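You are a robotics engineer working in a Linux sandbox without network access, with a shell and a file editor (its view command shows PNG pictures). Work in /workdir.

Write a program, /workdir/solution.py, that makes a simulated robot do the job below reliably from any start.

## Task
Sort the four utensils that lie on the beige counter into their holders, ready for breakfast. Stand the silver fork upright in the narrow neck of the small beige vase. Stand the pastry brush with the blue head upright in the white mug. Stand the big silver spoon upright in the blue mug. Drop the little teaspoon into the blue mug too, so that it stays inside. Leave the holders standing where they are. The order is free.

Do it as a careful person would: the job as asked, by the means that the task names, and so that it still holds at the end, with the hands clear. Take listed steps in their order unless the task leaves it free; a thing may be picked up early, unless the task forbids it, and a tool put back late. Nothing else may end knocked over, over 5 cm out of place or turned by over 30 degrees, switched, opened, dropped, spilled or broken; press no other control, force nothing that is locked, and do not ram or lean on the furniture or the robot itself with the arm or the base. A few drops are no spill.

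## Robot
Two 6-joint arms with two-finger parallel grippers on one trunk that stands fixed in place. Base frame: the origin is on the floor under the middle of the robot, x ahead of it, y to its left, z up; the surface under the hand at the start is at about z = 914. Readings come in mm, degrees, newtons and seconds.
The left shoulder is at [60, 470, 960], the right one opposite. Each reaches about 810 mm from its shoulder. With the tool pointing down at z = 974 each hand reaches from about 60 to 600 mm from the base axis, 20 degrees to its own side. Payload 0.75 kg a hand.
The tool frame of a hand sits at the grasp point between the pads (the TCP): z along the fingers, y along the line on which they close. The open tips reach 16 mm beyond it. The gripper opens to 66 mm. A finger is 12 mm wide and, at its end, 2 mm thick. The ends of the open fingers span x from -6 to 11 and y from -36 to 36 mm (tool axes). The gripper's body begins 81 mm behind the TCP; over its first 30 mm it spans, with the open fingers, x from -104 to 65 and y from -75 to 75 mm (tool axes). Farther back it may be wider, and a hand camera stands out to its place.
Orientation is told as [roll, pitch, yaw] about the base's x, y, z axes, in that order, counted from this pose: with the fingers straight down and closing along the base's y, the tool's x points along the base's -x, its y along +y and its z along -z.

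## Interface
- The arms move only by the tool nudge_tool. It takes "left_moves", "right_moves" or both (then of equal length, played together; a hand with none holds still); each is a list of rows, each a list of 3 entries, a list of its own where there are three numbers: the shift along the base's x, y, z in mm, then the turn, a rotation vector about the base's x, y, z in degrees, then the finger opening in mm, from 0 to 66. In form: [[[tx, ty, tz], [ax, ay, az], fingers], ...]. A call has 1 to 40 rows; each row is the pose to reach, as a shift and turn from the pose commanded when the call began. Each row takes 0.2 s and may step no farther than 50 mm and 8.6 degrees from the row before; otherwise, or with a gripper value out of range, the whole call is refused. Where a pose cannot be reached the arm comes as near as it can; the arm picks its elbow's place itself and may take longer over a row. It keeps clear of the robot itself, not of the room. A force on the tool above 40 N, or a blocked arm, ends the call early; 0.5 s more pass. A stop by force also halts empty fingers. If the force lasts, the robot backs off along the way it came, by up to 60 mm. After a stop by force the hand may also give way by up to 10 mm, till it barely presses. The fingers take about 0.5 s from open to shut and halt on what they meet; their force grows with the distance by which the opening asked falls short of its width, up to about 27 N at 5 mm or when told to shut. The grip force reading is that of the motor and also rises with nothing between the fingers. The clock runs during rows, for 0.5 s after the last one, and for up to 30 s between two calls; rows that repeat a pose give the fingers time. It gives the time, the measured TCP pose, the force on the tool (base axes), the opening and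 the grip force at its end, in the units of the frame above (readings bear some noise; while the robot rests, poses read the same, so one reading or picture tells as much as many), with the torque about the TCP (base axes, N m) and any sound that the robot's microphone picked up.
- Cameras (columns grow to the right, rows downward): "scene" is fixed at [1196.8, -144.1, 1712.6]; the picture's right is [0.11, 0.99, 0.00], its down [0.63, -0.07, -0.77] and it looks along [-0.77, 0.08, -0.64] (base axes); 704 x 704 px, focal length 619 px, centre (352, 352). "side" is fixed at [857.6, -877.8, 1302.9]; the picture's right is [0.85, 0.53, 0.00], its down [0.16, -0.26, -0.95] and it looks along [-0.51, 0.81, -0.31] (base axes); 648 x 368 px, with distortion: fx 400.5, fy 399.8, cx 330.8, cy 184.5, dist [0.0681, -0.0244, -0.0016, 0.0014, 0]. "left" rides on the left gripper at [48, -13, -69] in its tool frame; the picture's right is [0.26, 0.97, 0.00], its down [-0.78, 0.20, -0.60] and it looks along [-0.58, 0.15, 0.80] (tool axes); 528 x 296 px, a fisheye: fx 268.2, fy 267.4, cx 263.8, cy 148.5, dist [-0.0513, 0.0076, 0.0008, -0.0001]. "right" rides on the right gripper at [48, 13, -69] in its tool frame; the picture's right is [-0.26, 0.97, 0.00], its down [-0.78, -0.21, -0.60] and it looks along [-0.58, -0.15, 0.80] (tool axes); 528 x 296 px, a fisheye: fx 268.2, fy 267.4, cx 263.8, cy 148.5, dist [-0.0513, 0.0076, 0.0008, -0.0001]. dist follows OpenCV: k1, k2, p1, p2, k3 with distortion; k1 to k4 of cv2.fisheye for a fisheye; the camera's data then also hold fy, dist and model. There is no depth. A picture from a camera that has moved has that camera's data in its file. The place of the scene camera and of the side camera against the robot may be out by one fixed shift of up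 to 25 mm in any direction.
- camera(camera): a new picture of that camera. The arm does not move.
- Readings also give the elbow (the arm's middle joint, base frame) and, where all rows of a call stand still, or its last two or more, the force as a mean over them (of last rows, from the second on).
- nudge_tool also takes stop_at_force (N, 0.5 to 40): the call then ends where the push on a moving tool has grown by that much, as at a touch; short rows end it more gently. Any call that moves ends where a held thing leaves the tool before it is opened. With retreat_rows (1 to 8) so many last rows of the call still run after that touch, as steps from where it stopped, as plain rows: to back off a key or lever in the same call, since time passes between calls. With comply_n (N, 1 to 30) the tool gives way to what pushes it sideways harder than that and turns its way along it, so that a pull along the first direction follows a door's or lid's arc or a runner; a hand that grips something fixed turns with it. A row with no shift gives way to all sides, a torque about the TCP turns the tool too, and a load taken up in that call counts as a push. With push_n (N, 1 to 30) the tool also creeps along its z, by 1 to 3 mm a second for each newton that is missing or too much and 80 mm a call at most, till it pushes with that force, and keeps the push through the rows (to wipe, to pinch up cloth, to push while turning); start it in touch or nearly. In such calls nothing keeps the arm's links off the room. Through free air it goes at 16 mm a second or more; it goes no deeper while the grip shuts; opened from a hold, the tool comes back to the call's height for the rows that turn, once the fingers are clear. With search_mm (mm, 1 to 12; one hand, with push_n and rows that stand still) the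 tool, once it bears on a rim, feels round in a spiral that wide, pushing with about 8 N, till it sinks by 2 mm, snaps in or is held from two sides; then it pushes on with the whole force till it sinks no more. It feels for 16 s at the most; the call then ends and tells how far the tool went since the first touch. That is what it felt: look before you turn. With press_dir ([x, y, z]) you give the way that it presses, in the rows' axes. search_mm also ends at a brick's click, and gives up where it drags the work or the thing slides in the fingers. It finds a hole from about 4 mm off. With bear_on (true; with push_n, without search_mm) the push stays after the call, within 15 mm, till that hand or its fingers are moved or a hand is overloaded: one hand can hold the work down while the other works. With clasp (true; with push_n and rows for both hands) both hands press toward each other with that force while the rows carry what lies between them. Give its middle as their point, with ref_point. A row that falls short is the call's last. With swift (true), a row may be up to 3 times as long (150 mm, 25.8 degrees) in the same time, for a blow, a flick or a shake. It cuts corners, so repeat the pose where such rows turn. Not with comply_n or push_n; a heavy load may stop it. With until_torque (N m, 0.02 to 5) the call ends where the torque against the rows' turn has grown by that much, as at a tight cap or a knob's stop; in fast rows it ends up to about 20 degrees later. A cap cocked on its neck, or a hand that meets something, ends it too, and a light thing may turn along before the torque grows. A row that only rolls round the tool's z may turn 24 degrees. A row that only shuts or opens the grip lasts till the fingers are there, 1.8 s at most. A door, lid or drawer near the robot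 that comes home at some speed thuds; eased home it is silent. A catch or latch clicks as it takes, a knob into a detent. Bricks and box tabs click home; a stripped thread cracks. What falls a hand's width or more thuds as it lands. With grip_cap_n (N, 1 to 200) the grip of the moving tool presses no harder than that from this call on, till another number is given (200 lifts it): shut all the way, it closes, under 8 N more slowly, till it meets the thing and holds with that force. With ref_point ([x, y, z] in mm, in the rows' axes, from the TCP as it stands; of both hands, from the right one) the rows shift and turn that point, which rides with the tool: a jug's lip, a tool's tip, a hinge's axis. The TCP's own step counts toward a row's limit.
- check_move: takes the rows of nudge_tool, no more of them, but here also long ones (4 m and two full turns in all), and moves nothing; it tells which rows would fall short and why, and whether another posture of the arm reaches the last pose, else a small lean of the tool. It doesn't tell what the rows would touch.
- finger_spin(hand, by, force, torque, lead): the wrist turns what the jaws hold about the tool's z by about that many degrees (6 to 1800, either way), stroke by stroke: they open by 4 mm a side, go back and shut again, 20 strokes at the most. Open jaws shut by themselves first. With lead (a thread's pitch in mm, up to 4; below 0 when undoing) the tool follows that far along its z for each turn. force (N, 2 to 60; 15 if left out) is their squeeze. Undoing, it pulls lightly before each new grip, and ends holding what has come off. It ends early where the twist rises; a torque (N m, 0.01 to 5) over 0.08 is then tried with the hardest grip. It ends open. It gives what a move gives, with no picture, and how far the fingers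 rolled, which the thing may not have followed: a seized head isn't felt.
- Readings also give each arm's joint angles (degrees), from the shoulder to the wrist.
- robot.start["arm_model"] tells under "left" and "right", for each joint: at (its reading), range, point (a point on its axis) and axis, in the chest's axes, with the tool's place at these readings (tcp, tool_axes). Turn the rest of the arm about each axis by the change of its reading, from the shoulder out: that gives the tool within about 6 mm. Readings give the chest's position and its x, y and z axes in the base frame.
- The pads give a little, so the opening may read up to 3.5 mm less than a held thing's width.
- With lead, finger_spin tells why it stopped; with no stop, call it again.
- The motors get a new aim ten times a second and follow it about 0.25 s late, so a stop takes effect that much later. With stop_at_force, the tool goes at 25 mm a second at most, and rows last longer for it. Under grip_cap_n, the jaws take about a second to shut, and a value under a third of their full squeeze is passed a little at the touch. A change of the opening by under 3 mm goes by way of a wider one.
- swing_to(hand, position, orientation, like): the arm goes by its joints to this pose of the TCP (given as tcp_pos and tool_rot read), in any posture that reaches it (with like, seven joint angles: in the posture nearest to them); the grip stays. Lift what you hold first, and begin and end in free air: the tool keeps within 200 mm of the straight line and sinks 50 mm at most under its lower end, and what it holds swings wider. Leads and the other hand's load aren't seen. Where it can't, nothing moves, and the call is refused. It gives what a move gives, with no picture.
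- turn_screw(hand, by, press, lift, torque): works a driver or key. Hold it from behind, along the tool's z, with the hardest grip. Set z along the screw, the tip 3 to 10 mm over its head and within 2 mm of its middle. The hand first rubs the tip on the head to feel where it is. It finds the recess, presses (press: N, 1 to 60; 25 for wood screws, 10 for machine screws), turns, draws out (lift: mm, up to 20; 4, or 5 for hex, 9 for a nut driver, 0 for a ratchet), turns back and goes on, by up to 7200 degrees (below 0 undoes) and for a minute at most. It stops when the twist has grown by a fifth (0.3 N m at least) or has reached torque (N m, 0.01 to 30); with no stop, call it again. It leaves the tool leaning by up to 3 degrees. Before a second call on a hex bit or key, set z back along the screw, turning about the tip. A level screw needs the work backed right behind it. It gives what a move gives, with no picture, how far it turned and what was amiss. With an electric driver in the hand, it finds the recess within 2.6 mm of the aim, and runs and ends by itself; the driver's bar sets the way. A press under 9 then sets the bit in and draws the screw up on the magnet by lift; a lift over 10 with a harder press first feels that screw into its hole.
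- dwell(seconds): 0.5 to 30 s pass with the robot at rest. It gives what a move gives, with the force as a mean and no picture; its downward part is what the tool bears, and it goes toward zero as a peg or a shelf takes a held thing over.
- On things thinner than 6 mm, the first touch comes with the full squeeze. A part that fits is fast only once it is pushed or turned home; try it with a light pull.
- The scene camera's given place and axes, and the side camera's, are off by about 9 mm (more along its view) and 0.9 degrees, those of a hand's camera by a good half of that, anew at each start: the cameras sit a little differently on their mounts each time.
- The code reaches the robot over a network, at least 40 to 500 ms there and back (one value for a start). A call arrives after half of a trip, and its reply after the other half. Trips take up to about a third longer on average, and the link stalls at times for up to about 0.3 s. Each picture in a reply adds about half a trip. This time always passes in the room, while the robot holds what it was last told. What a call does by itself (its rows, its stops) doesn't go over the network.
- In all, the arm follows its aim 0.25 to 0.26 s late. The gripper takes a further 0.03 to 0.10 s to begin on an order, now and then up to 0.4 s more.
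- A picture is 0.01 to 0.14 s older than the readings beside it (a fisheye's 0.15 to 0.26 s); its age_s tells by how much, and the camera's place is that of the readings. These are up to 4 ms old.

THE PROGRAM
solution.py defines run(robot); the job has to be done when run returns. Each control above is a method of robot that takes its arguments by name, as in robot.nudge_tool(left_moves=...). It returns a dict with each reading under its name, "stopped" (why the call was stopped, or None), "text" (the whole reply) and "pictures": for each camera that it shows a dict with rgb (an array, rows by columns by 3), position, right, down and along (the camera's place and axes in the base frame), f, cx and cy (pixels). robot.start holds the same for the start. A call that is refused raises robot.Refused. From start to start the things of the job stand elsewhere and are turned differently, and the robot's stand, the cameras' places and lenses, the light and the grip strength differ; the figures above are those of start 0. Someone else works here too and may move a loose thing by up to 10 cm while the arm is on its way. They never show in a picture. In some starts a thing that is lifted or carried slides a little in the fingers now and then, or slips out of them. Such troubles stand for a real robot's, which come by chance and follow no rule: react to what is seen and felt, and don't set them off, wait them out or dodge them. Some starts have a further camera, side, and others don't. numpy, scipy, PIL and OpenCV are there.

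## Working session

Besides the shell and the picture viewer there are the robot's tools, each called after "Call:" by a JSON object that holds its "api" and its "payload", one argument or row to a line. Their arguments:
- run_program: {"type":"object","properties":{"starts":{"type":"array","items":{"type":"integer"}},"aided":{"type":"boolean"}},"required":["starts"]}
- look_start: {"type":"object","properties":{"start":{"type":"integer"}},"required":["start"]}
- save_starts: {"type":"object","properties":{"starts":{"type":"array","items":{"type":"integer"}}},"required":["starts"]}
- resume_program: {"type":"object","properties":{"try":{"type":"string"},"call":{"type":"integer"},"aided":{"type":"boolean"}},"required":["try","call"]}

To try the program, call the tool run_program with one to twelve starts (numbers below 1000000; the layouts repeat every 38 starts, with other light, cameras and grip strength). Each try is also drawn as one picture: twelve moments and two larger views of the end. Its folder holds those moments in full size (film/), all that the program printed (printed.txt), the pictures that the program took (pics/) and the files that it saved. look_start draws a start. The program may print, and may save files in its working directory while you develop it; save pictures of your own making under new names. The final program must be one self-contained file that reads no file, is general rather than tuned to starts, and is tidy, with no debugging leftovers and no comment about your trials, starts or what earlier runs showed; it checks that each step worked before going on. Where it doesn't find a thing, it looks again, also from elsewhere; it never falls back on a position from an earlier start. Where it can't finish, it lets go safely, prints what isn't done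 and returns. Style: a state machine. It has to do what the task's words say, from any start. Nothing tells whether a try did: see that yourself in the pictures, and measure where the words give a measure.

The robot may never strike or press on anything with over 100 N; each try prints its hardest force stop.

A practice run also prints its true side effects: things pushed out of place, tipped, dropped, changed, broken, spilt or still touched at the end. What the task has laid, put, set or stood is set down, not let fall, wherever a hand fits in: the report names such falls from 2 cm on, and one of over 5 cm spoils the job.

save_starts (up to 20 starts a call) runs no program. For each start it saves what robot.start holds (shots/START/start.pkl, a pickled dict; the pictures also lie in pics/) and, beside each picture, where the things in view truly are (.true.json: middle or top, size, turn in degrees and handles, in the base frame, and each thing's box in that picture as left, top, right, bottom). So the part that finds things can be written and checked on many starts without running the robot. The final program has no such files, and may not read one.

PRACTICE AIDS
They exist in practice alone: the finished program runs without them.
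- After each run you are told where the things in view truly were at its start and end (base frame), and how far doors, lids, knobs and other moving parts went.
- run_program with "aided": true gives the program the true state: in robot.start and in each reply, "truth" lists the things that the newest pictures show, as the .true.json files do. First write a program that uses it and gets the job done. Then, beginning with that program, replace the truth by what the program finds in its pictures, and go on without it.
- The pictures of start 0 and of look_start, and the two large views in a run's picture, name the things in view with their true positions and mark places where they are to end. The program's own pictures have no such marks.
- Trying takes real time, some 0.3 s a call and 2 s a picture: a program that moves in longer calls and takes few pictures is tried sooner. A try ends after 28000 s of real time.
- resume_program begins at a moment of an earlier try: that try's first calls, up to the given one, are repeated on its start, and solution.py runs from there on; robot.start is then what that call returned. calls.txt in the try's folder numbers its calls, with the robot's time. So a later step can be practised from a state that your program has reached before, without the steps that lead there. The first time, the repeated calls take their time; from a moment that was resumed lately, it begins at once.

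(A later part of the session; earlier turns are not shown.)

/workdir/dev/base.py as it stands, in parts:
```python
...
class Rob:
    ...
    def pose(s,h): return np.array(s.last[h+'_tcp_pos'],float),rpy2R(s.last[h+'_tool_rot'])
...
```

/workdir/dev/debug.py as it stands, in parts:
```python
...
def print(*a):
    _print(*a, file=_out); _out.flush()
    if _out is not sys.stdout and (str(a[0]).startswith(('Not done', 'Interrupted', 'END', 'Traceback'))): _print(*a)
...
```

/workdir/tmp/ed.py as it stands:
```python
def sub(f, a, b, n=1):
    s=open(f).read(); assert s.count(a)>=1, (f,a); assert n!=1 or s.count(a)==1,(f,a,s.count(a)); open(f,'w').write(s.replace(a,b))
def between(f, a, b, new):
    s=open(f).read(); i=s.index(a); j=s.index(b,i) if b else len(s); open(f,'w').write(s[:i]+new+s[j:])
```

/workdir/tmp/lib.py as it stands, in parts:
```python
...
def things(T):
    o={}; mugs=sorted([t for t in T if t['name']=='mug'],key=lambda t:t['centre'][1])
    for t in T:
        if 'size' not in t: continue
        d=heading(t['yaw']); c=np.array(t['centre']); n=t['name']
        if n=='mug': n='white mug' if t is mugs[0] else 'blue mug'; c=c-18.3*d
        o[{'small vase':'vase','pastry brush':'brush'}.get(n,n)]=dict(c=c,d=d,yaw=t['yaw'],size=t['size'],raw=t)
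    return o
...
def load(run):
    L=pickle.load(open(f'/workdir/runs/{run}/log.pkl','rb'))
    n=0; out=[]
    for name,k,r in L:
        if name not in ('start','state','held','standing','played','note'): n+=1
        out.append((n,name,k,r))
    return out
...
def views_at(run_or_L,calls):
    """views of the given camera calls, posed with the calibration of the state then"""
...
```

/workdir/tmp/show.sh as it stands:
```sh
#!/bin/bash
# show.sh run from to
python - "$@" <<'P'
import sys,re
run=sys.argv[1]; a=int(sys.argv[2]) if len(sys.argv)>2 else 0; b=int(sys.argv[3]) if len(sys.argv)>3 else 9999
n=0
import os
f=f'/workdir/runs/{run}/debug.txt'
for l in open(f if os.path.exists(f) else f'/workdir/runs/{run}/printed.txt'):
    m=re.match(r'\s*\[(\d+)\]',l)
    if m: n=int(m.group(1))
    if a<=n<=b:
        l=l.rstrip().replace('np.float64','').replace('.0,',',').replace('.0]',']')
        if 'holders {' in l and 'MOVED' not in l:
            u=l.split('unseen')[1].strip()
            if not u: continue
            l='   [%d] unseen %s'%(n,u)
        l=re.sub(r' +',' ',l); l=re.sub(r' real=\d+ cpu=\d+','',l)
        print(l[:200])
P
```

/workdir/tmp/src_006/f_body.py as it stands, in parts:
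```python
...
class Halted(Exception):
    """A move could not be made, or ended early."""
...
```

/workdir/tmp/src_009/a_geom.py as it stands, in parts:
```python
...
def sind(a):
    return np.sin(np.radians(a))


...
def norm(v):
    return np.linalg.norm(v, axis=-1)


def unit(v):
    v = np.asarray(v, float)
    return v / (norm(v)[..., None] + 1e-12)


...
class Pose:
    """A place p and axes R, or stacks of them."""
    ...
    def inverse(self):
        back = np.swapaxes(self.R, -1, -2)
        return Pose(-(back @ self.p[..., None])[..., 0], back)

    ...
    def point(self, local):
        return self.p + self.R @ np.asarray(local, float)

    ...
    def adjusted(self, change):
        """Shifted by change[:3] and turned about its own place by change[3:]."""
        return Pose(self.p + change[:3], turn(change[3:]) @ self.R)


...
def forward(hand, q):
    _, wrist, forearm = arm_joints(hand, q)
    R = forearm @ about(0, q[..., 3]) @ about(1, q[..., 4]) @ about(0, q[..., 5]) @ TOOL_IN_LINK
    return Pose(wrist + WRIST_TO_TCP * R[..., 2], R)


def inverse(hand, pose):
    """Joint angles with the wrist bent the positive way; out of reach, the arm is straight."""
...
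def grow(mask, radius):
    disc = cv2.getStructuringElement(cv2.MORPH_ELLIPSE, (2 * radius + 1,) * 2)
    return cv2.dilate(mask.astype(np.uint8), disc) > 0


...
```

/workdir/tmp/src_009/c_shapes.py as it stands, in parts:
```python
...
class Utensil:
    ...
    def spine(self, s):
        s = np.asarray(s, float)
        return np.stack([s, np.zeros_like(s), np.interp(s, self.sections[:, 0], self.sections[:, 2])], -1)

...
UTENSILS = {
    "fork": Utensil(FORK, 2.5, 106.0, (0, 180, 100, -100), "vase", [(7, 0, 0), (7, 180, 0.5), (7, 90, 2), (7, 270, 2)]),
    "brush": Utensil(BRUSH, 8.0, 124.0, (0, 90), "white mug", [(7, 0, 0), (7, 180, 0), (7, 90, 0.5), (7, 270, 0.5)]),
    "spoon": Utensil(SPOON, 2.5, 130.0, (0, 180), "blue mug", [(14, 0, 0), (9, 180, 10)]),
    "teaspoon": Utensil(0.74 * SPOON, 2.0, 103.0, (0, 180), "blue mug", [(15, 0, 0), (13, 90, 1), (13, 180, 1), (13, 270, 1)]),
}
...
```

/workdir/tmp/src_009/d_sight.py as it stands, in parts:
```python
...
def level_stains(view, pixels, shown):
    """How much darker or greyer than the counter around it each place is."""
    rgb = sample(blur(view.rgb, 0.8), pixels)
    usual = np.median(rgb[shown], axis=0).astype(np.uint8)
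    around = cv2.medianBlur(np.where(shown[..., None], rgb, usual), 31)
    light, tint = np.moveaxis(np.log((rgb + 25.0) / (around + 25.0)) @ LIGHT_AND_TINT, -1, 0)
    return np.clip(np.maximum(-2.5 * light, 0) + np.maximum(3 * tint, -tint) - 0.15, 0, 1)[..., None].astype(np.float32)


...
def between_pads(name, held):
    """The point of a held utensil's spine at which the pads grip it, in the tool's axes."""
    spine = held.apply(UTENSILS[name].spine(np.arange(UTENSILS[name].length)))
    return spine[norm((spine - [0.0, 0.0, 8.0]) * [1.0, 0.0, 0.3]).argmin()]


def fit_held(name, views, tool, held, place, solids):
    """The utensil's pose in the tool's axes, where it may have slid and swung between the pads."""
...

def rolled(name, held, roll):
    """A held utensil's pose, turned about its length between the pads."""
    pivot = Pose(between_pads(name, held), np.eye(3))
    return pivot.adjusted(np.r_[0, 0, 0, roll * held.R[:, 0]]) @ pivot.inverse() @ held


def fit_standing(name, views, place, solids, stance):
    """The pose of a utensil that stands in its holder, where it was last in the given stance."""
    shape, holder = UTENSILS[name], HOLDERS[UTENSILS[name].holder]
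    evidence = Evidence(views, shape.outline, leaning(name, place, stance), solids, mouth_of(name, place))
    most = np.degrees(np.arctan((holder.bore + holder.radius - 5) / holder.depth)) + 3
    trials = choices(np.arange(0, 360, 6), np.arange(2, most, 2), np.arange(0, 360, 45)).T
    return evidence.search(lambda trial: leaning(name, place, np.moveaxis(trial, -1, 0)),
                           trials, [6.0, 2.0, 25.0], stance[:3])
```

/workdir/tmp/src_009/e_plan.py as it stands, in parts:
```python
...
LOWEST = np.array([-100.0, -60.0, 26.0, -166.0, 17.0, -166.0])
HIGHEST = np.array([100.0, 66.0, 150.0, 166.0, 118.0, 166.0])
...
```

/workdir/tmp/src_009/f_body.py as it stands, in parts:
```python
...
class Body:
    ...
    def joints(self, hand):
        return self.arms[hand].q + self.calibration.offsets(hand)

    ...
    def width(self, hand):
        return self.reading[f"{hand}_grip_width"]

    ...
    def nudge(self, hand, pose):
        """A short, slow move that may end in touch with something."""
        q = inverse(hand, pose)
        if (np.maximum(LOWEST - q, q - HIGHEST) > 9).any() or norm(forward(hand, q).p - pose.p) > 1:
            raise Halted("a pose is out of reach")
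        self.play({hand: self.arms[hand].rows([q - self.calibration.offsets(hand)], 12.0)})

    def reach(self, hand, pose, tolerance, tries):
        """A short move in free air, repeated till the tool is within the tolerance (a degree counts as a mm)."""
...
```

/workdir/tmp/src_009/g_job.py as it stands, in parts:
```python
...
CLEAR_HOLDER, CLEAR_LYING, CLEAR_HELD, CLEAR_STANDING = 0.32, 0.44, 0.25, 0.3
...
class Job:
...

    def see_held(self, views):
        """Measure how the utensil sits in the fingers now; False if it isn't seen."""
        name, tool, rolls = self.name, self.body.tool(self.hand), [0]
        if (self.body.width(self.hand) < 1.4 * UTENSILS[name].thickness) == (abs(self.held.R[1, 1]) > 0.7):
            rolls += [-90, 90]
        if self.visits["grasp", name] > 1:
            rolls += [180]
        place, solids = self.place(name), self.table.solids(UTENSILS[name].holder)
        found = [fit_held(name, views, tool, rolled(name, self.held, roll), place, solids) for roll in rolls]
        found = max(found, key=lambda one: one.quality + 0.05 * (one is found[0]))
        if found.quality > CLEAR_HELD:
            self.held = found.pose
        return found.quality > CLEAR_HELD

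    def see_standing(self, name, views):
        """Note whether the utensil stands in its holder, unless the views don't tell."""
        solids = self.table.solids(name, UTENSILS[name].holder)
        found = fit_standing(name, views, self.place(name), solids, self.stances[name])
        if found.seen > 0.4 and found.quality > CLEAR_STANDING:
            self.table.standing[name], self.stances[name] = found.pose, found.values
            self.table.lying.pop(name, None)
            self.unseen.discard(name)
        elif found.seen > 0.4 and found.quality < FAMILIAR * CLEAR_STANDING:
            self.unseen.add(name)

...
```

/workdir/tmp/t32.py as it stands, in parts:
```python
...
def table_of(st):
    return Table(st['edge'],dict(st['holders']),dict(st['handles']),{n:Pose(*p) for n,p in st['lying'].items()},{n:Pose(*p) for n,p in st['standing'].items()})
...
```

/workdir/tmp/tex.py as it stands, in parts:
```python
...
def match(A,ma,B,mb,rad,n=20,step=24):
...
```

```bash
cd /workdir && tmp/show.sh 009_start82 232 289 | cut -c1-190; tmp/show.sh 009_start115 22 60 | grep -v glide | cut -c1-190
```

```text
 [232] reach l [374.3 257.4 932.8] err [ 0.9 0.3 -0.9] 0.3 F [-8, 7.6, 8.6] w 26.7
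 [233] grip l 0 -> 6.8/32.7 F [-7.3, 6.4, 9.5] z 931.9
 [234] reach l [374.3 257.4 962.8] err [-0.7 0.6 -2.7] 0.6 F [0.5, -1.3, -8.9] w 6.8
 [235] reach l [ 364. 264.4 1012.8] err [-0.3 -0.9 0.8] 0.3 F [2.1, -1.7, -8.4] w 6.8
[235] t=592 ROUTE teaspoon left None
[235] t=592 CARRY teaspoon left [260. 13. 270. 1.]
 [237] glide l vias 1 to [-65. 9. 82. 71. 60. 112.] err [0.1 1.1 1.3]
[237] t=603 WATCH teaspoon left [260. 13. 270. 1.]
 [238] glide r vias 0 to [ 38. -7. 113. 123. 43. 32.] err [ 1.2 0.8 -0.8]
[238] t=609 AIM teaspoon left [260. 13. 270. 1.]
 [240] held q=0.60 seen=1.9 foot moved [-0.7 -7.3 1.4] tcp-in-utensil [109.4 2.2 16.8] w=6.5 | vs truth dc [-3.8 -3.6 -2.8] z [1077.5 1213.1]/[1076, 1219] tilt 98 yaw 69.0 (74,-114)
 [240] held q=0.37 seen=1.8 foot moved [ -0.8 -4.5 -35.6] tcp-in-utensil [98.7 1.4 -8.4] w=6.5 | vs truth dc [-9.7 -4.9 3.5] z [1085. 1218.]/[1076, 1219] tilt 98 yaw 69.0 (68,-52)
 [241] reach l [ 426. 82.9 1137.7] err [ 0.3 -1. -2. ] 0.6 F [7.2, -15.4, 1.2] w 6.5
[241] t=614 LOWER teaspoon left [260. 13. 270. 1.]
 [242] reach l [ 426. 82.9 1122.7] err [-0.3 0.8 1.1] 0.5 F [6.2, -14.9, 2] w 6.5
 [244] held q=0.55 seen=1.7 foot moved [ 0.7 -2.2 -0.8] tcp-in-utensil [108.6 2.1 16.9] w=6.5 | vs truth dc [-3.2 -2.7 -1.5] z [1018.3 1154.9]/[1016, 1159] tilt 94 yaw 71.0 (76,-112)
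 [244] held q=0.26 seen=1.8 foot moved [ -4.4 -2.1 -10.9] tcp-in-utensil [109. 0.9 -12.4] w=6.5 | vs truth dc [ 1.5 -1.8 -3.6] z [1016. 1152.3]/[1016, 1159] tilt 94 yaw 71.0 (75,-82)
 [245] reach l [ 425.7 83.3 1119.8] err [-0.7 -0.7 -1.4] 0.2 F [6.5, -14.8, 0.2] w 1.1
 [246] reach l [ 425.3 81.1 1091.8] err [ 1.3 1.8 -1.4] 0.2 F [0.3, -1.6, 5.7] w 1.4
 [247] reach l [ 424.4 75.9 1055.8] err [-1.7 -1.5 0.4] 0.4 F [1.2, -1.4, 5.1] w 1.4
 [249] held q=0.47 seen=1.2 foot moved [12.3 -2.9 13.4] tcp-in-utensil [105.4 3. 22.5] w=1.4 | vs truth dc [ 1.1 -4.6 5. ] z [ 955.8 1092.7]/[950, 1088] tilt 109 yaw 70.0 (75,-138)
 [249] held q=0.53 seen=1.1 foot moved [3.3 9.3 6.9] tcp-in-utensil [108.7 -15.3 9. ] w=1.4 | vs truth dc [-2. -5.4 -0.3] z [ 950.6 1086.6]/[950, 1088] tilt 109 yaw 70.0 (80,-124)
 [249] held q=0.37 seen=1.1 foot moved [-3.8 -0.9 0.1] tcp-in-utensil [111.8 14.7 -2.6] w=1.4 | vs truth dc [-2.8 -4.8 -4.7] z [ 945.6 1083.4]/[950, 1088] tilt 109 yaw 70.0 (75,-105)
 [249] held q=0.32 seen=1.2 foot moved [-2.1 -0.7 -2.7] tcp-in-utensil [108.9 -6.3 -11.1] w=1.4 | vs truth dc [-0.5 -1.5 -1.3] z [ 949.7 1084.9]/[950, 1088] tilt 109 yaw 70.0 (75,-98)
 [250] reach l [ 422.7 74.4 1137.3] err [-1.1 -1. -0.3] 0.2 F [-0.5, -0.2, -8] w 1.4
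[250] t=633 AIM teaspoon left [260. 13. 270. 1.]
 [252] held q=0.51 seen=1.9 foot moved [-2.1 -5.9 -2.2] tcp-in-utensil [109.4 -14.9 8.5] w=1.4 | vs truth dc [-3.3 -2.7 -0.9] z [1031.5 1166.3]/[1031, 1169] tilt 109 yaw 68.0 (78,-116)
 [252] held q=0.41 seen=1.9 foot moved [ 4.6 -7.6 -7.1] tcp-in-utensil [101.5 15.8 4.3] w=1.4 | vs truth dc [-5.6 -8.6 5.4] z [1036.5 1174.8]/[1031, 1169] tilt 109 yaw 68.0 (77,-109)
[252] t=633 ROUTE teaspoon left [260. 13. 270. 1.]
[252] t=633 CARRY teaspoon left [280. 13. 180. 1.]
 [253] glide r vias 0 to [ 0. -19. 91. 0. 108. 0.] err [-1.9 1. -1. ]
 [254] glide l vias 0 to [-63. 13. 71. 58. 64. 119.] err [ 1. 0.8 -1.7]
[254] t=644 WATCH teaspoon left [280. 13. 180. 1.]
 [256] glide r vias 0 to [ 72. -10. 127. -142. 52. -42.] err [ 0. 0.1 -1.3]
[256] t=653 AIM teaspoon left [280. 13. 180. 1.]
 [258] held q=0.40 seen=1.9 foot moved [-1.6 -1.8 1. ] tcp-in-utensil [111.5 -14.6 5.9] w=1.4 | vs truth dc [-4.7 -1.8 -1.6] z [1072.5 1207.9]/[1073, 1212] tilt 107 yaw 93.0 (79,-86)
 [258] held q=0.45 seen=1.9 foot moved [-4.5 -7.7 -6.1] tcp-in-utensil [111.2 16.2 3.5] w=1.4 | vs truth dc [-6.7 -4.7 -3.2] z [1070.8 1207.7]/[1073, 1212] tilt 107 yaw 93.0 (75,-68)
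[258] t=653 ROUTE teaspoon left [280. 13. 180. 1.]
[258] t=653 CARRY teaspoon left [260. 15. 0. 0.]
 [260] glide r vias 0 to [ 0. -19. 91. 0. 108. 0.] err [ 2. -0.6 -1.2]
 [261] glide l vias 0 to [-63. 7. 83. 64. 52. 120.] err [-0. -0.1 1.3]
[261] t=667 WATCH teaspoon left [260. 15. 0. 0.]
 [262] glide r vias 0 to [56. 1. 67. 2. 81. -9.] err [ 1.5 2.5 -0.5]
[262] t=672 AIM teaspoon left [260. 15. 0. 0.]
 [264] held q=0.50 seen=1.9 foot moved [ 6.7 -1. 2.9] tcp-in-utensil [106.5 17.5 5.5] w=1.4 | vs truth dc [-4.7 -5. 1.2] z [1082.7 1218.6]/[1081, 1217] tilt 111 yaw 64.0 (72,-106)
 [264] held q=0.47 seen=1.8 foot moved [3.2 8.2 6. ] tcp-in-utensil [109.9 -20.6 7.4] w=1.4 | vs truth dc [-1.8 -4.5 -2.2] z [1080.5 1212.5]/[1081, 1217] tilt 111 yaw 64.0 (74,-104)
 [265] reach l [ 417.3 70.2 1134. ] err [-2.4 0.6 1.4] 0.5 F [2.4, -1.4, 5.1] w 1.4
[265] t=678 LOWER teaspoon left [260. 15. 0. 0.]
 [266] reach l [ 417.3 70.2 1119. ] err [ 1.2 -0.6 -0.4] 0.2 F [-0.6, -1.3, 5.7] w 1.4
 [268] held q=0.46 seen=1.9 foot moved [ 1.2 -2. 3.5] tcp-in-utensil [107.7 16.3 6.7] w=1.4 | vs truth dc [-3.8 -3.6 1.4] z [1015.8 1151.6]/[1014, 1150] tilt 111 yaw 69.0 (72,-108)
 [268] held q=0.32 seen=1.8 foot moved [-1.9 8.5 4.4] tcp-in-utensil [109.8 -18.5 5.1] w=1.4 | vs truth dc [-2.5 -4.1 -1.3] z [1014. 1146.9]/[1014, 1150] tilt 111 yaw 69.0 (75,-105)
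 [269] reach l [ 417.9 68.5 1117.8] err [0.3 0.1 0.2] 0.4 F [-6.1, 14.5, -5] w 1.4
 [270] reach l [ 417.5 66.2 1089.8] err [ 1.8 0.9 -1.2] 0.5 F [-0.7, -2.6, 5.8] w 1.4
 [271] reach l [ 418.2 69.9 1053.8] err [-1.2 -1.1 -0.2] 0.6 F [-0.1, -3.2, 4.6] w 1.4
 [273] held q=0.45 seen=1.1 foot moved [-0.5 -0.5 1.4] tcp-in-utensil [109.3 15.2 3.5] w=1.4 | vs truth dc [-4.5 -3.4 -0.3] z [ 948.4 1083.7]/[948, 1084] tilt 110 yaw 75.0 (71,-104)
 [273] held q=0.40 seen=1.0 foot moved [11.5 3.4 21.3] tcp-in-utensil [111.1 -14.3 6.8] w=1.4 | vs truth dc [ 3. -1.8 2.9] z [ 954.5 1082.6]/[948, 1084] tilt 110 yaw 75.0 (69,-139)
 [274] reach l [ 419.3 73.5 1043.4] err [-1. -0.5 -0.3] 0.4 F [4.8, -12.7, -2.4] w 1.4
 [276] reach l [ 420.2 71.7 1030. ] err [-0.8 -0.7 -2.4] 0.3 F [-2.9, 6.4, 1] w 1.4
[276] t=695 RELEASE teaspoon left [260. 15. 0. 0.]
 [278] grip l 7 -> 7.0/0.1 F [-3.3, 6.6, -3.7] z 1027.4
 [279] grip l 46 -> 45.7/0.1 F [-2.1, 1.3, -1.7] z 1028.0
 [280] reach l [ 371.9 78.6 1051.2] err [ 0.4 0.5 -1.3] 0.3 F [6.3, -14.3, -1.4] w 45.7
[280] t=702 VERIFY teaspoon left [260. 15. 0. 0.]
 [283] standing teaspoon [260. 15. 0.] q=0.52 seen=1.5 lean 17 az -104 | vs truth dc [-3.9 -2.5 -1.5] z [ 920. 1053.9]/[920, 1056] tilt 110 yaw 77.0 (69,-104)
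[283] t=702 CHOOSE teaspoon left [256.2 18.4 -1.2]
[283] t=702 REVIEW None left None
 [285] glide l vias 1 to [ 0. -19. 91. 0. 108. 0.] err [-0.9 0.6 -0.8]
 [286] glide r vias 0 to [ 0. -19. 91. 0. 108. 0.] err [ 1.6 -0. -1.6]
 [289] standing fork [265.9 21.9 -2.5] q=0.53 seen=0.7 lean 23 az -94 | vs truth dc [-5. -2.6 1. ] z [ 918.4 1099.7]/[912, 1104] tilt 109 yaw -98.0 (73,-92)
 [289] standing brush [296.9 10.7 0. ] q=0.55 seen=0.7 lean 10 az -60 | vs truth dc [-1.4 2.5 -1.7] z [ 920. 1122.6]/[920, 1126] tilt 99 yaw -64.0 (80,-60)
 [289] standing spoon [104.2 16.7 -18.8] q=0.42 seen=0.8 lean 15 az 101 | vs truth dc [-4.6 -5.2 -1.6] z [ 919.6 1103.8]/[919, 1107] tilt 107 yaw -77.0 (72,105)
 [289] standing teaspoon [256.2 18.4 -1.2] q=0.43 seen=0.7 lean 18 az -102 | vs truth dc [-1.8 -0.3 -1.7] z [ 919.9 1053.4]/[920, 1056] tilt 110 yaw 77.0 (68,-100)
[289] t=719 CHOOSE None left None
[289] t=719 REPORT None left None
END mem=396
 [22] found timer q=0.59 seen=6.3 at [730.7 183.2]
 [22] found blue mug q=0.69 seen=5.5 at [418.2 158.2]
 [22] found white mug q=0.57 seen=4.6 at [324.9 -49.2]
 [22] found vase q=0.51 seen=6.0 at [613. 124.5]
 [22] found fork q=0.64 seen=5.5 at [ 442.3 -255.1 -152.8] up 1 | vs truth dc [ 1.3 -2.1 0.2] z [915.5 935. ]/[914, 936] tilt 0 yaw -153.0 (0,-153)
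 [22] found brush q=0.80 seen=5.3 at [576.6 -81.1 170.2] up 1 | vs truth dc [ 2.6 -1.1 -1.2] z [918. 919.5]/[914, 925] tilt 0 yaw 170.0 (0,170)
 [22] found spoon q=0.64 seen=3.8 at [ 451.5 251.2 -179.8] up 1 | vs truth dc [ 1.5 -1.8 0.6] z [915.5 931.8]/[914, 932] tilt 0 yaw 0.0 (0,-180)
 [22] found teaspoon q=0.69 seen=2.4 at [495.3 444.4 153.2] up 1 | vs truth dc [-0.7 -1.6 0.1] z [915.1 927.1]/[914, 928] tilt 0 yaw -27.0 (0,153)
[22] t=54 CHOOSE None None None
 plan fork Pick(cost=(5.5856528738931335), hand='right', option=array([ 56., -10., 0., 180.]))
[22] t=54 APPROACH fork right [ 56. -10. 0. 180.]
 calib ties 13
 [25] lying q=0.61 | vs truth dc [ 2. -1.4 0.2] z [915.5 935. ]/[914, 936] tilt 0 yaw -153.0 (0,-153)
 [25] found fork q=0.61 seen=1.5 at [ 443.2 -254.5 -153.2] up 1 | vs truth dc [ 2.2 -1.5 0.2] z [915.5 935. ]/[914, 936] tilt 0 yaw -153.0 (0,-153)
[25] t=88 GRASP fork right [ 56. -10. 0. 180.]
 [26] reach r [ 481.9 -234.8 959.1] err [-0.9 0.7 0.8] 0.2 F [3.1, 1.4, 6.1] w 46.3
 [28] lying q=0.39 | vs truth dc [-33.5 -24.7 0.2] z [915.5 935. ]/[914, 936] tilt 0 yaw -154.0 (0,-150)
 [29] reach r [ 491.7 -216.5 945.1] err [ 1.9 -0.4 0.2] 0.2 F [-9.3, -5.4, 1.2] w 27.7
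 [31] reach r [ 491.2 -216.8 931.1] err [ 1.8 0.1 -0.7] 0.1 F [1.5, 0, 10.7] w 28.2
 [32] grip r 0 -> 6.0/29.1 F [-9.6, -6.1, 5.4] z 930.4
 [33] reach r [ 491.2 -216.8 961.1] err [ 0.8 -0.1 -2.4] 0.3 F [-1.4, -1.3, -9.2] w 6.0
 [34] reach r [ 480.4 -223.2 1011.1] err [-0.5 -0.5 -0.3] 0.1 F [15.1, 8.8, 1.3] w 6.0
[34] t=105 ROUTE fork right None
[34] t=105 HAND_OVER fork right None
 [36] reach l [ 487.5 93.2 1175.4] err [-0.6 -0.6 -0.1] 0.4 F [-15.6, 8.4, -5.3] w 46.4
 [38] held q=0.22 seen=1.4 foot moved [-4.5 -1.5 -2.5] tcp-in-utensil [56.8 -3.4 15.8] w=6.0 | vs truth dc [ 0.7 12.3 35.4] z [1056.3 1244.7]/[1019, 1212] tilt 70 yaw 77.0 (68,78)
 [38] reach l [ 487.5 93.2 1175.4] err [-0.6 -0.6 -0.1] 0.4 F [-15.6, 8.4, -5.3] w 46.4
[38] t=119 SET_DOWN fork right None
 [42] reach r [ 446. -475. 944.8] err [-1.1 1.1 -1.1] 0.3 F [0, -1.4, 5.1] w 6.0
 [44] reach r [ 445.2 -474.9 930.8] err [-0.4 1.3 0.2] 0.2 F [-9.7, 0.3, 2.6] w 6.0
 [46] grip r 46 -> 46.0/0.1 F [0.4, -0.3, -3.7] z 931.3
 [47] reach r [ 432.7 -474.7 1010.8] err [ 0.8 -0.3 2.1] 0.5 F [0.7, 1.3, -7.8] w 46.0
[47] t=147 CHOOSE fork right None
 plan fork Pick(cost=(5.510412281115908), hand='right', option=array([ 56., -20., 0., 180.]))
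[47] t=147 APPROACH fork right [ 56. -20. 0. 180.]
 calib ties 14
 [50] lying q=0.35 | vs truth dc [13.1 19.3 0.2] z [915.5 935. ]/[914, 936] tilt 0 yaw 65.0 (0,65)
 [50] found fork q=0.62 seen=1.9 at [ 447.8 -473.4 65.4] up 1 | vs truth dc [ 3.8 -1.4 0.2] z [915.5 935. ]/[914, 936] tilt 0 yaw 65.0 (0,65)
[50] t=150 CHOOSE fork right None
 plan fork Pick(cost=(5.531093084332597), hand='right', option=array([ 56., -20., 0., 0.]))
[50] t=150 APPROACH fork right [ 56. -20. 0. 0.]
 calib ties 15
 [54] lying q=0.61 | vs truth dc [4. 0.8 0.2] z [915.5 935. ]/[914, 936] tilt 0 yaw 65.0 (0,65)
 [54] found fork q=0.61 seen=1.9 at [ 448.1 -471.3 65.3] up 1 | vs truth dc [4.1 0.7 0.2] z [915.5 935. ]/[914, 936] tilt 0 yaw 65.0 (0,65)
[54] t=163 GRASP fork right [ 56. -20. 0. 0.]
 [55] reach r [ 428.7 -513.3 960.8] err [0.1 0.4 0. ] 0.4 F [1.4, -1.5, 6.7] w 46.0
 [57] lying q=0.55 | vs truth dc [3.7 0.3 0.2] z [915.5 935. ]/[914, 936] tilt 0 yaw 65.0 (0,65)
 [58] reach r [ 429. -514. 946.6] err [ 0.7 -1.5 -0.6] 0.3 F [2.4, -2.3, 5.4] w 27.9
 [60] reach r [ 428.3 -513.8 932.8] err [ 0.8 -1.6 -0.5] 0.3 F [-5.5, -0.1, 8.6] w 28.2
```

```bash
cd /workdir && for r in runs/00[789]_*; do awk -v r=$(basename $r) '/^\[[0-9]+\] t=/{s=$5" "$6} /MOVED/{match($0,/MOVED [^}]*}/); print r, $1, s, substr($0,RSTART,RLENGTH)}' $r/debug.txt; done; echo; echo "lower checks with own holder unseen / held low:"; for r in runs/00[89]_*; do awk -v r=$(basename $r) '/^\[[0-9]+\] t=/{s=$5; u=$6} s=="LOWER" && /holders/{tot++; h=(u=="fork")?"vase":(u=="brush")?"white":"blue"; split($0,a,"unseen"); if (index(a[2],h)) print r,$1,u,"holder unseen"} s=="LOWER" && /held q=/{split($3,q,"="); if (q[2]<0.25) print r,$1,u,$3,$4}' $r/debug.txt; done | grep -v 009_start79 | head -50; tmp/show.sh 009_start122 97 150 | grep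 -v -E "glide|reach" | cut -c1-170
```

```text
007_start13 [100] APPROACH spoon MOVED {'blue mug'}
009_start122 [128] SEARCH None MOVED {'blue mug'}

lower checks with own holder unseen / held low:
008_start79 [187] spoon q=0.22 seen=1.2
008_start79 [187] spoon q=0.24 seen=1.1
008_start89 [186] teaspoon q=0.09 seen=0.7
 [97] standing brush [170. 7. 0.] q=0.73 seen=2.1 lean 10 az 170 | vs truth dc [-5.5 0.9 -1.5] z [ 920. 1122.9]/[920, 1126] tilt 99 yaw 173.0 (80,170)
[97] t=224 CHOOSE brush right [170. 9.8 0. ]
 plan spoon Pick(cost=(0.025600000000000005), hand='left', option=array([130., 20., 0., 180.]))
[97] t=224 APPROACH spoon left [130. 20. 0. 180.]
 calib ties 14
 [101] found vase q=0.35 seen=1.4 at [581.9 1.5]
 [101] unseen {'blue mug'}
 [101] lying q=0.66 | vs truth dc [-10. 1.2 0.6] z [915.5 931.8]/[914, 932] tilt 0 yaw 3.0 (0,-177)
 [101] found spoon q=0.65 seen=1.9 at [ 583.9 187.1 -176.8] up 1 | vs truth dc [-10.1 1. 0.6] z [915.5 931.8]/[914, 932] tilt 0 yaw 3.0 (0,-177)
[101] t=242 GRASP spoon left [130. 20. 0. 180.]
 [104] lying q=0.60 | vs truth dc [-10. 1.6 0.6] z [915.5 931.8]/[914, 932] tilt 0 yaw 3.0 (0,-177)
 [104] unseen {'blue mug'}
 [110] grip l 0 -> 9.9/33.2 F [-14.9, 11.1, 3.9] z 931.3
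[112] t=262 ROUTE spoon left None
[112] t=262 CARRY spoon left [90. 14. 0. 0.]
 [113] STOPPED stopped in row 10 (left hand): the held thing left the tool; the commanded pose is now the measured one
Interrupted in carry: stopped in row 10 (left hand): the held thing left the tool; the commanded pose is now the measured one
[113] t=264 RECOVER spoon left [90. 14. 0. 0.]
 [114] grip l 0 -> 0.1/24.9 F [-0.3, 2.6, 1.2] z 1215.5
 [115] grip l 46 -> 45.8/0.0 F [0, 1.9, 3.8] z 1214.3
 [116] grip r 46 -> 46.4/0.3 F [-0.5, 0.9, -1.5] z 1157.8
[116] t=269 CHOOSE spoon left [90. 14. 0. 0.]
[116] t=269 SEARCH None left None
 calib ties 18 [ -9.5 -3.1 -11. 0.1 -0.6 0.5 1.7 -0. -0.1 -3.9 2.6 -0.1 2.9 -1.4 -7.6 0.9 0.6 0. -0.4 -0.2 0.2 1.7 1.1 -0.5 -1.5 -0.7 8.3 -0.2 -0.2 -0. ]
 [128] found blue mug q=0.69 seen=2.8 at [474.4 51.2]
 [128] holders {'timer': [770, 137], 'blue ': [474, 51], 'white': [421, -55], 'vase': [582, -0]} unseen MOVED {'blue mug'} {'blue mug': (192.0), 'white mug': (8.0)}
 [128] found spoon q=0.55 seen=2.7 at [450.5 219.9 170. ] up -1 | vs truth dc [-9.2 -0.3 -3.7] z [915.3 928.2]/[911, 936] tilt 177 yaw -15.0 (-8,170)
[128] t=298 CHOOSE None left None
 plan spoon Pick(cost=(0.0016000000000000003), hand='left', option=array([130., 10., 0., 180.]))
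[128] t=298 APPROACH spoon left [130. 10. 0. 180.]
 calib ties 19
 [131] lying q=0.51 | vs truth dc [-15.1 0.8 -3.7] z [915.3 928.2]/[911, 936] tilt 177 yaw -15.0 (-8,171)
 [131] found spoon q=0.50 seen=2.0 at [450.1 219.4 170.3] up -1 | vs truth dc [-9.6 -0.8 -3.7] z [915.3 928.2]/[911, 936] tilt 177 yaw -15.0 (-8,170)
[131] t=313 GRASP spoon left [130. 10. 0. 180.]
 [134] lying q=0.43 | vs truth dc [-11.4 -0.6 -3.7] z [915.3 928.2]/[911, 936] tilt 177 yaw -15.0 (-8,170)
 [140] grip l 0 -> 7.4/33.3 F [-8.8, 8, 4.6] z 931.3
[142] t=335 ROUTE spoon left [90. 14. 0. 0.]
[142] t=335 CARRY spoon left [270. 14. 0. 0.]
[143] t=342 WATCH spoon left [270. 14. 0. 0.]
[145] t=351 AIM spoon left [270. 14. 0. 0.]
 [147] held q=0.35 seen=1.5 foot moved [-0.2 -0.3 4.5] tcp-in-utensil [129.7 -2.1 -6.9] w=7.4 | vs truth dc [-4.2 -8.4 3.4] z [1075.8 1263.5]/[1071, 1261] tilt 94 yaw 90.
 [147] held q=0.35 seen=1.7 foot moved [ 2. -0.1 24.3] tcp-in-utensil [134.6 0.7 16.5] w=7.4 | vs truth dc [-6.5 -5.5 0.9] z [1072.5 1261.2]/[1071, 1261] tilt 94 yaw 90.0
[148] t=357 LOWER spoon left [270. 14. 0. 0.]
```

```bash
cd /workdir && cat > tmp/t33.py <<'E'
import sys,re; sys.path.insert(0,'/workdir/tmp')
from lib import *
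out=[]
for run in sorted(glob.glob('/workdir/runs/00[789]_*')):
    st=None; prev=None
    for l in open(run+'/debug.txt'):
        m=re.match(r'\[(\d+)\] t=\S+ \S+ \S+ (\w+) (\w+)',l)
        if m: st=m.group(2); name=m.group(3)
        m=re.match(r'\s+\[(\d+)\] (lying|found \w+) q=([\d.]+).*vs truth dc \[([^\]]*)\]',l)
        if m:
            q=float(m.group(3)); d=np.array(m.group(4).split(),float)[:2]
            if st=='APPROACH':
                if m.group(2)=='lying' or q>max(.44,prev[0]+.05): prev=(q,d)
            elif st=='GRASP': out.append((q/prev[0],q,prev[0],norm(d-prev[1]),norm(d),os.path.basename(run),m.group(1),name))
print(len(out))
for o in sorted(out)[:16]: print('ratio %.2f q %.2f prev %.2f shift %.1f err %.1f %s %s %s'%o)
print()
for o in sorted(out,key=lambda o:-o[3])[:16]: print('ratio %.2f q %.2f prev %.2f shift %.1f err %.1f %s %s %s'%o)
E
python tmp/t33.py
```

```text
192
ratio 0.03 q 0.02 prev 0.74 shift 92.3 err 91.6 008_start77 81 brush
ratio 0.04 q 0.03 prev 0.77 shift 94.3 err 93.2 008_start93 70 brush
ratio 0.10 q 0.06 prev 0.62 shift 48.3 err 52.5 008_start89 157 teaspoon
ratio 0.11 q 0.08 prev 0.71 shift 57.1 err 51.3 007_start16 170 teaspoon
ratio 0.15 q 0.10 prev 0.65 shift 73.0 err 73.9 008_start78 28 fork
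ratio 0.18 q 0.12 prev 0.67 shift 73.4 err 77.8 008_start87 150 spoon
ratio 0.24 q 0.18 prev 0.74 shift 70.3 err 69.6 007_start0 65 brush
ratio 0.64 q 0.39 prev 0.61 shift 42.5 err 41.6 009_start115 28 fork
ratio 0.74 q 0.55 prev 0.74 shift 0.6 err 4.6 007_start0 75 brush
ratio 0.74 q 0.32 prev 0.43 shift 12.1 err 6.3 008_start79 124 brush
ratio 0.77 q 0.61 prev 0.79 shift 0.5 err 7.7 009_start79 66 brush
ratio 0.81 q 0.54 prev 0.67 shift 4.8 err 5.6 008_start87 28 fork
ratio 0.81 q 0.61 prev 0.75 shift 1.5 err 2.8 008_start86 66 brush
ratio 0.82 q 0.62 prev 0.76 shift 0.0 err 3.8 007_start0 109 brush
ratio 0.82 q 0.54 prev 0.66 shift 2.2 err 1.9 008_start77 28 fork
ratio 0.84 q 0.57 prev 0.68 shift 0.6 err 3.8 008_start82 57 fork

ratio 0.04 q 0.03 prev 0.77 shift 94.3 err 93.2 008_start93 70 brush
ratio 0.03 q 0.02 prev 0.74 shift 92.3 err 91.6 008_start77 81 brush
ratio 0.18 q 0.12 prev 0.67 shift 73.4 err 77.8 008_start87 150 spoon
ratio 0.15 q 0.10 prev 0.65 shift 73.0 err 73.9 008_start78 28 fork
ratio 0.24 q 0.18 prev 0.74 shift 70.3 err 69.6 007_start0 65 brush
ratio 0.11 q 0.08 prev 0.71 shift 57.1 err 51.3 007_start16 170 teaspoon
ratio 0.10 q 0.06 prev 0.62 shift 48.3 err 52.5 008_start89 157 teaspoon
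ratio 0.64 q 0.39 prev 0.61 shift 42.5 err 41.6 009_start115 28 fork
ratio 0.74 q 0.32 prev 0.43 shift 12.1 err 6.3 008_start79 124 brush
ratio 0.95 q 0.60 prev 0.63 shift 11.2 err 11.7 009_start133 142 teaspoon
ratio 1.00 q 0.52 prev 0.52 shift 10.5 err 775.2 009_start78 231 teaspoon
ratio 0.93 q 0.65 prev 0.70 shift 5.4 err 4.3 009_start133 66 brush
ratio 0.95 q 0.77 prev 0.81 shift 5.4 err 15.7 007_start45 82 brush
ratio 0.89 q 0.56 prev 0.63 shift 5.4 err 9.3 008_start79 224 spoon
ratio 0.91 q 0.63 prev 0.69 shift 5.3 err 6.8 008_start76 28 fork
ratio 1.10 q 0.55 prev 0.50 shift 5.1 err 774.4 009_start78 305 teaspoon
```

```bash
cd /workdir && PYTHONPATH=tmp python - <<'E'
from ed import *
f='src/d_sight.py'
between(f,"def rolled(","def fit_standing",'''def rolled(name, held, roll):
    """A held utensil's pose, turned about its length between the pads; turned on edge, they press its spine flat."""
    pivot = Pose(between_pads(name, held), np.eye(3))
    behind, ahead = UTENSILS[name].spine(held.inverse().point(pivot.p)[0] + np.array([-6.0, 6.0]))
    axis = held.R @ unit((ahead - behind) * [1, 0, abs(sind(roll))])
    return pivot.adjusted(np.r_[0, 0, 0, roll * axis]) @ pivot.inverse() @ held


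''')
sub(f,'''    """How much darker or greyer than the counter around it each place is."""''','''    """How much darker or greyer than the counter around it each place is, away from the counter's edges."""''')
sub(f,'''    return np.clip(np.maximum(-2.5 * light, 0) + np.maximum(3 * tint, -tint) - 0.15, 0, 1)[..., None].astype(np.float32)
''','''    stains = np.clip(np.maximum(-2.5 * light, 0) + np.maximum(3 * tint, -tint) - 0.15, 0, 1)
    return (stains * ~grow((around < 0.55 * usual).any(2), 4))[..., None].astype(np.float32)
''')
f='src/f_body.py'
sub(f,'''        if (np.maximum(LOWEST - q, q - HIGHEST) > 9).any() or norm(forward(hand, q).p - pose.p) > 1:
            raise Halted("a pose is out of reach")
''','''        if (np.maximum(LOWEST - q, q - HIGHEST) > 9).any() or norm(forward(hand, q).p - pose.p) > 1:
            raise Halted("a pose is out of reach")
        if abs(q - self.joints(hand)).max() > 42:
            raise Halted("a short move would swing the arm")
''')
f='src/g_job.py'
between(f,"    def see_held(","    def see_standing(",'''    def see_held(self, views):
        """Measure how the utensil sits in the fingers now; False if it isn't seen."""
        name, tool, favour = self.name, self.body.tool(self.hand), {0: 0.08}
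        if (self.body.width(self.hand) < 1.4 * UTENSILS[name].thickness) == (abs(self.held.R[1, 1]) > 0.7):
            favour = {0: 0.0, -90: 0.0, 90: 0.0}
        if self.visits["grasp", name] > 1:
            favour[180] = 0.0
        place, solids = self.place(name), self.table.solids(UTENSILS[name].holder)
        fits = {roll: fit_held(name, views, tool, rolled(name, self.held, roll), place, solids) for roll in favour}
        found = fits[max(fits, key=lambda roll: fits[roll].quality + favour[roll])]
        if found.quality > CLEAR_HELD:
            self.held = found.pose
        return found.quality > CLEAR_HELD

''')
E
cat > tmp/t34.py <<'E'
# refit all held sightings with a width mismatch, with all four rolls
import sys,re; sys.path.insert(0,'/workdir/tmp')
from lib import *
from t32 import table_of
for run in sys.argv[1:]:
    L=load(run); done=set(); last=L[0][3]; first=None
    for n,name,k,r in L:
        if 'right_tcp_pos' in r: last=r
        if name=='state' and k['state']=='route' and first is None or name=='state' and k['state']=='route' and prev in('grasp','hand_over'): first=Pose(*k['held'])
        if name=='state': prev=k['state']
        if name=='held' and n not in done:
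            done.add(n); w=last[k['hand']+'_grip_width']; nm=k['name']
            if (w<1.4*UTENSILS[nm].thickness)==(abs(first.R[1,1])>.7):
                cal,views,st=views_at(L,[n-1,n]); t=table_of(st); tool=Pose(*k['tool']); s=''
                tr=things(views[-1].truth).get(nm) or things(views[0].truth).get(nm)
                for roll in (0,-90,90):
                    f=fit_held(nm,views,tool,rolled(nm,first,roll),t.holders[UTENSILS[nm].holder],t.solids(UTENSILS[nm].holder))
                    P=tool@f.pose; c=P.point((UTENSILS[nm].edge[0].min(0)+UTENSILS[nm].edge[0].max(0))/2)
                    s+=' | %d q=%.2f d=%s'%(roll,f.quality,(c-tr['raw']['centre']).round() if tr else '')
                print(run,n,nm,'w=%.1f'%w,s,flush=True)
E
(python tmp/t34.py $(cd runs; ls -d 008_*) > tmp/o2.txt 2>&1 &  python tmp/t34.py $(cd runs; ls -d 009_*) > tmp/o3.txt 2>&1; wait); cat tmp/o2.txt tmp/o3.txt | tr -s ' '
```

```text
008_start79 136 brush w=8.1 | 0 q=0.63 d=[ 4. 4. -4.] | -90 q=0.58 d=[ 6. 8. 10.] | 90 q=0.55 d=[ 7. 9. 11.]
008_start79 142 brush w=8.1 | 0 q=0.51 d=[ 7. 11. 2.] | -90 q=0.61 d=[ 7. 10. 9.] | 90 q=0.59 d=[6. 9. 8.]
008_start79 147 brush w=8.1 | 0 q=0.60 d=[4. 5. 3.] | -90 q=0.56 d=[ 7. 9. 10.] | 90 q=0.55 d=[7. 8. 4.]
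008_start79 153 brush w=8.1 | 0 q=0.33 d=[ 5. 17. 13.] | -90 q=0.54 d=[ 5. 9. 11.] | 90 q=0.58 d=[ 6. 9. 16.]
008_start79 183 spoon w=1.8 | 0 q=0.35 d=[ 6. 6. -3.] | -90 q=0.59 d=[5. 3. 0.] | 90 q=0.37 d=[ 8. 7. -8.]
008_start79 187 spoon w=1.9 | 0 q=0.21 d=[-1. -2. 3.] | -90 q=0.52 d=[ 3. 2. -3.] | 90 q=0.25 d=[ 9. -4. 0.]
008_start79 190 spoon w=1.9 | 0 q=0.28 d=[-0. -0. -1.] | -90 q=0.58 d=[ 2. -0. 1.] | 90 q=0.29 d=[10. -4. -5.]
008_start89 113 spoon w=3.2 | 0 q=0.62 d=[-3. 1. 1.] | -90 q=0.47 d=[-3. 6. -4.] | 90 q=0.37 d=[0. 7. 1.]
008_start89 116 spoon w=3.2 | 0 q=0.56 d=[-2. 0. -0.] | -90 q=0.38 d=[-4. 6. -5.] | 90 q=0.35 d=[1. 5. 1.]
009_start79 116 spoon w=2.0 | 0 q=0.37 d=[ 7. 2. -1.] | -90 q=0.50 d=[ 4. -1. 1.] | 90 q=0.35 d=[11. 6. -9.]
009_start79 120 spoon w=2.0 | 0 q=0.25 d=[ 9. -1. 1.] | -90 q=0.59 d=[ 7. 2. -3.] | 90 q=0.29 d=[15. -1. -0.]
009_start79 123 spoon w=2.0 | 0 q=0.24 d=[ 7. 2. -6.] | -90 q=0.62 d=[ 7. 3. -3.] | 90 q=0.32 d=[15. -1. -7.]
009_start79 130 spoon w=1.9 | 0 q=0.41 d=[6. 2. 1.] | -90 q=0.53 d=[ 1. -1. 0.] | 90 q=0.23 d=[ 6. 14. 3.]
009_start79 135 spoon w=2.0 | 0 q=0.53 d=[10. 5. -3.] | -90 q=0.54 d=[ 3. 1. -0.] | 90 q=0.43 d=[ 6. 7. -0.]
009_start79 138 spoon w=2.0 | 0 q=0.47 d=[ 8. 1. -2.] | -90 q=0.51 d=[ 0. -0. -1.] | 90 q=0.34 d=[ 6. 6. -2.]
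009_start79 142 spoon w=2.0 | 0 q=0.40 d=[7. 3. 1.] | -90 q=0.54 d=[1. 0. 1.] | 90 q=0.37 d=[3. 6. 3.]
009_start79 145 spoon w=2.0 | 0 q=0.45 d=[ 5. 2. -0.] | -90 q=0.53 d=[1. 1. 0.] | 90 q=0.38 d=[3. 6. 3.]
009_start79 174 spoon w=1.9 | 0 q=0.25 d=[5. 1. 6.] | -90 q=0.57 d=[ 3. -1. 2.] | 90 q=0.32 d=[ 5. 5. -2.]
009_start79 180 spoon w=1.8 | 0 q=0.30 d=[4. 2. 2.] | -90 q=0.52 d=[ 7. 2. -2.] | 90 q=0.32 d=[3. 8. 6.]
009_start79 186 spoon w=1.8 | 0 q=0.48 d=[4. 1. 1.] | -90 q=0.49 d=[ 3. 1. -0.] | 90 q=0.40 d=[0. 5. 6.]
009_start79 230 teaspoon w=1.8 | 0 q=0.59 d=[ 3. -3. -1.] | -90 q=0.42 d=[-1. 0. -2.] | 90 q=0.67 d=[4. 3. 1.]
009_start79 233 teaspoon w=1.8 | 0 q=0.55 d=[ 3. -3. 0.] | -90 q=0.50 d=[1. 0. 1.] | 90 q=0.66 d=[4. 3. 3.]
009_start79 236 teaspoon w=1.8 | 0 q=0.58 d=[ 1. -5. 0.] | -90 q=0.47 d=[-1. 0. 0.] | 90 q=0.72 d=[4. 3. 0.]
009_start79 298 teaspoon w=1.9 | 0 q=0.32 d=[ 1. -4. 4.] | -90 q=0.39 d=[ 3. -6. 3.] | 90 q=0.65 d=[4. 5. 2.]
009_start79 301 teaspoon w=1.9 | 0 q=0.34 d=[ 5. -1. 6.] | -90 q=0.42 d=[ 3. -4. 3.] | 90 q=0.60 d=[3. 2. 1.]
009_start79 304 teaspoon w=1.9 | 0 q=0.31 d=[ 2. -3. 5.] | -90 q=0.41 d=[ 4. -4. 4.] | 90 q=0.64 d=[4. 2. 1.]
009_start82 249 teaspoon w=1.4 | 0 q=0.35 d=[-3. -4. -8.] | -90 q=0.45 d=[-5. -6. -4.] | 90 q=0.51 d=[-2. -2. -0.]
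009_start82 252 teaspoon w=1.4 | 0 q=0.37 d=[ 0. -4. -1.] | -90 q=0.38 d=[-6. -8. -7.] | 90 q=0.64 d=[-4. -4. -1.]
009_start82 258 teaspoon w=1.4 | 0 q=0.37 d=[-10. -7. -2.] | -90 q=0.37 d=[-4. -6. 4.] | 90 q=0.54 d=[-7. -5. -3.]
009_start82 264 teaspoon w=1.4 | 0 q=0.29 d=[-10. -8. -0.] | -90 q=0.42 d=[-4. -3. -2.] | 90 q=0.56 d=[-6. -5. -1.]
009_start82 268 teaspoon w=1.4 | 0 q=0.37 d=[ -2. -11. -7.] | -90 q=0.33 d=[ -8. -12. 1.] | 90 q=0.53 d=[-5. -4. -1.]
009_start82 273 teaspoon w=1.4 | 0 q=0.42 d=[ -5. -10. -2.] | -90 q=0.39 d=[ -7. -10. -1.] | 90 q=0.49 d=[-5. -3. 1.]
```

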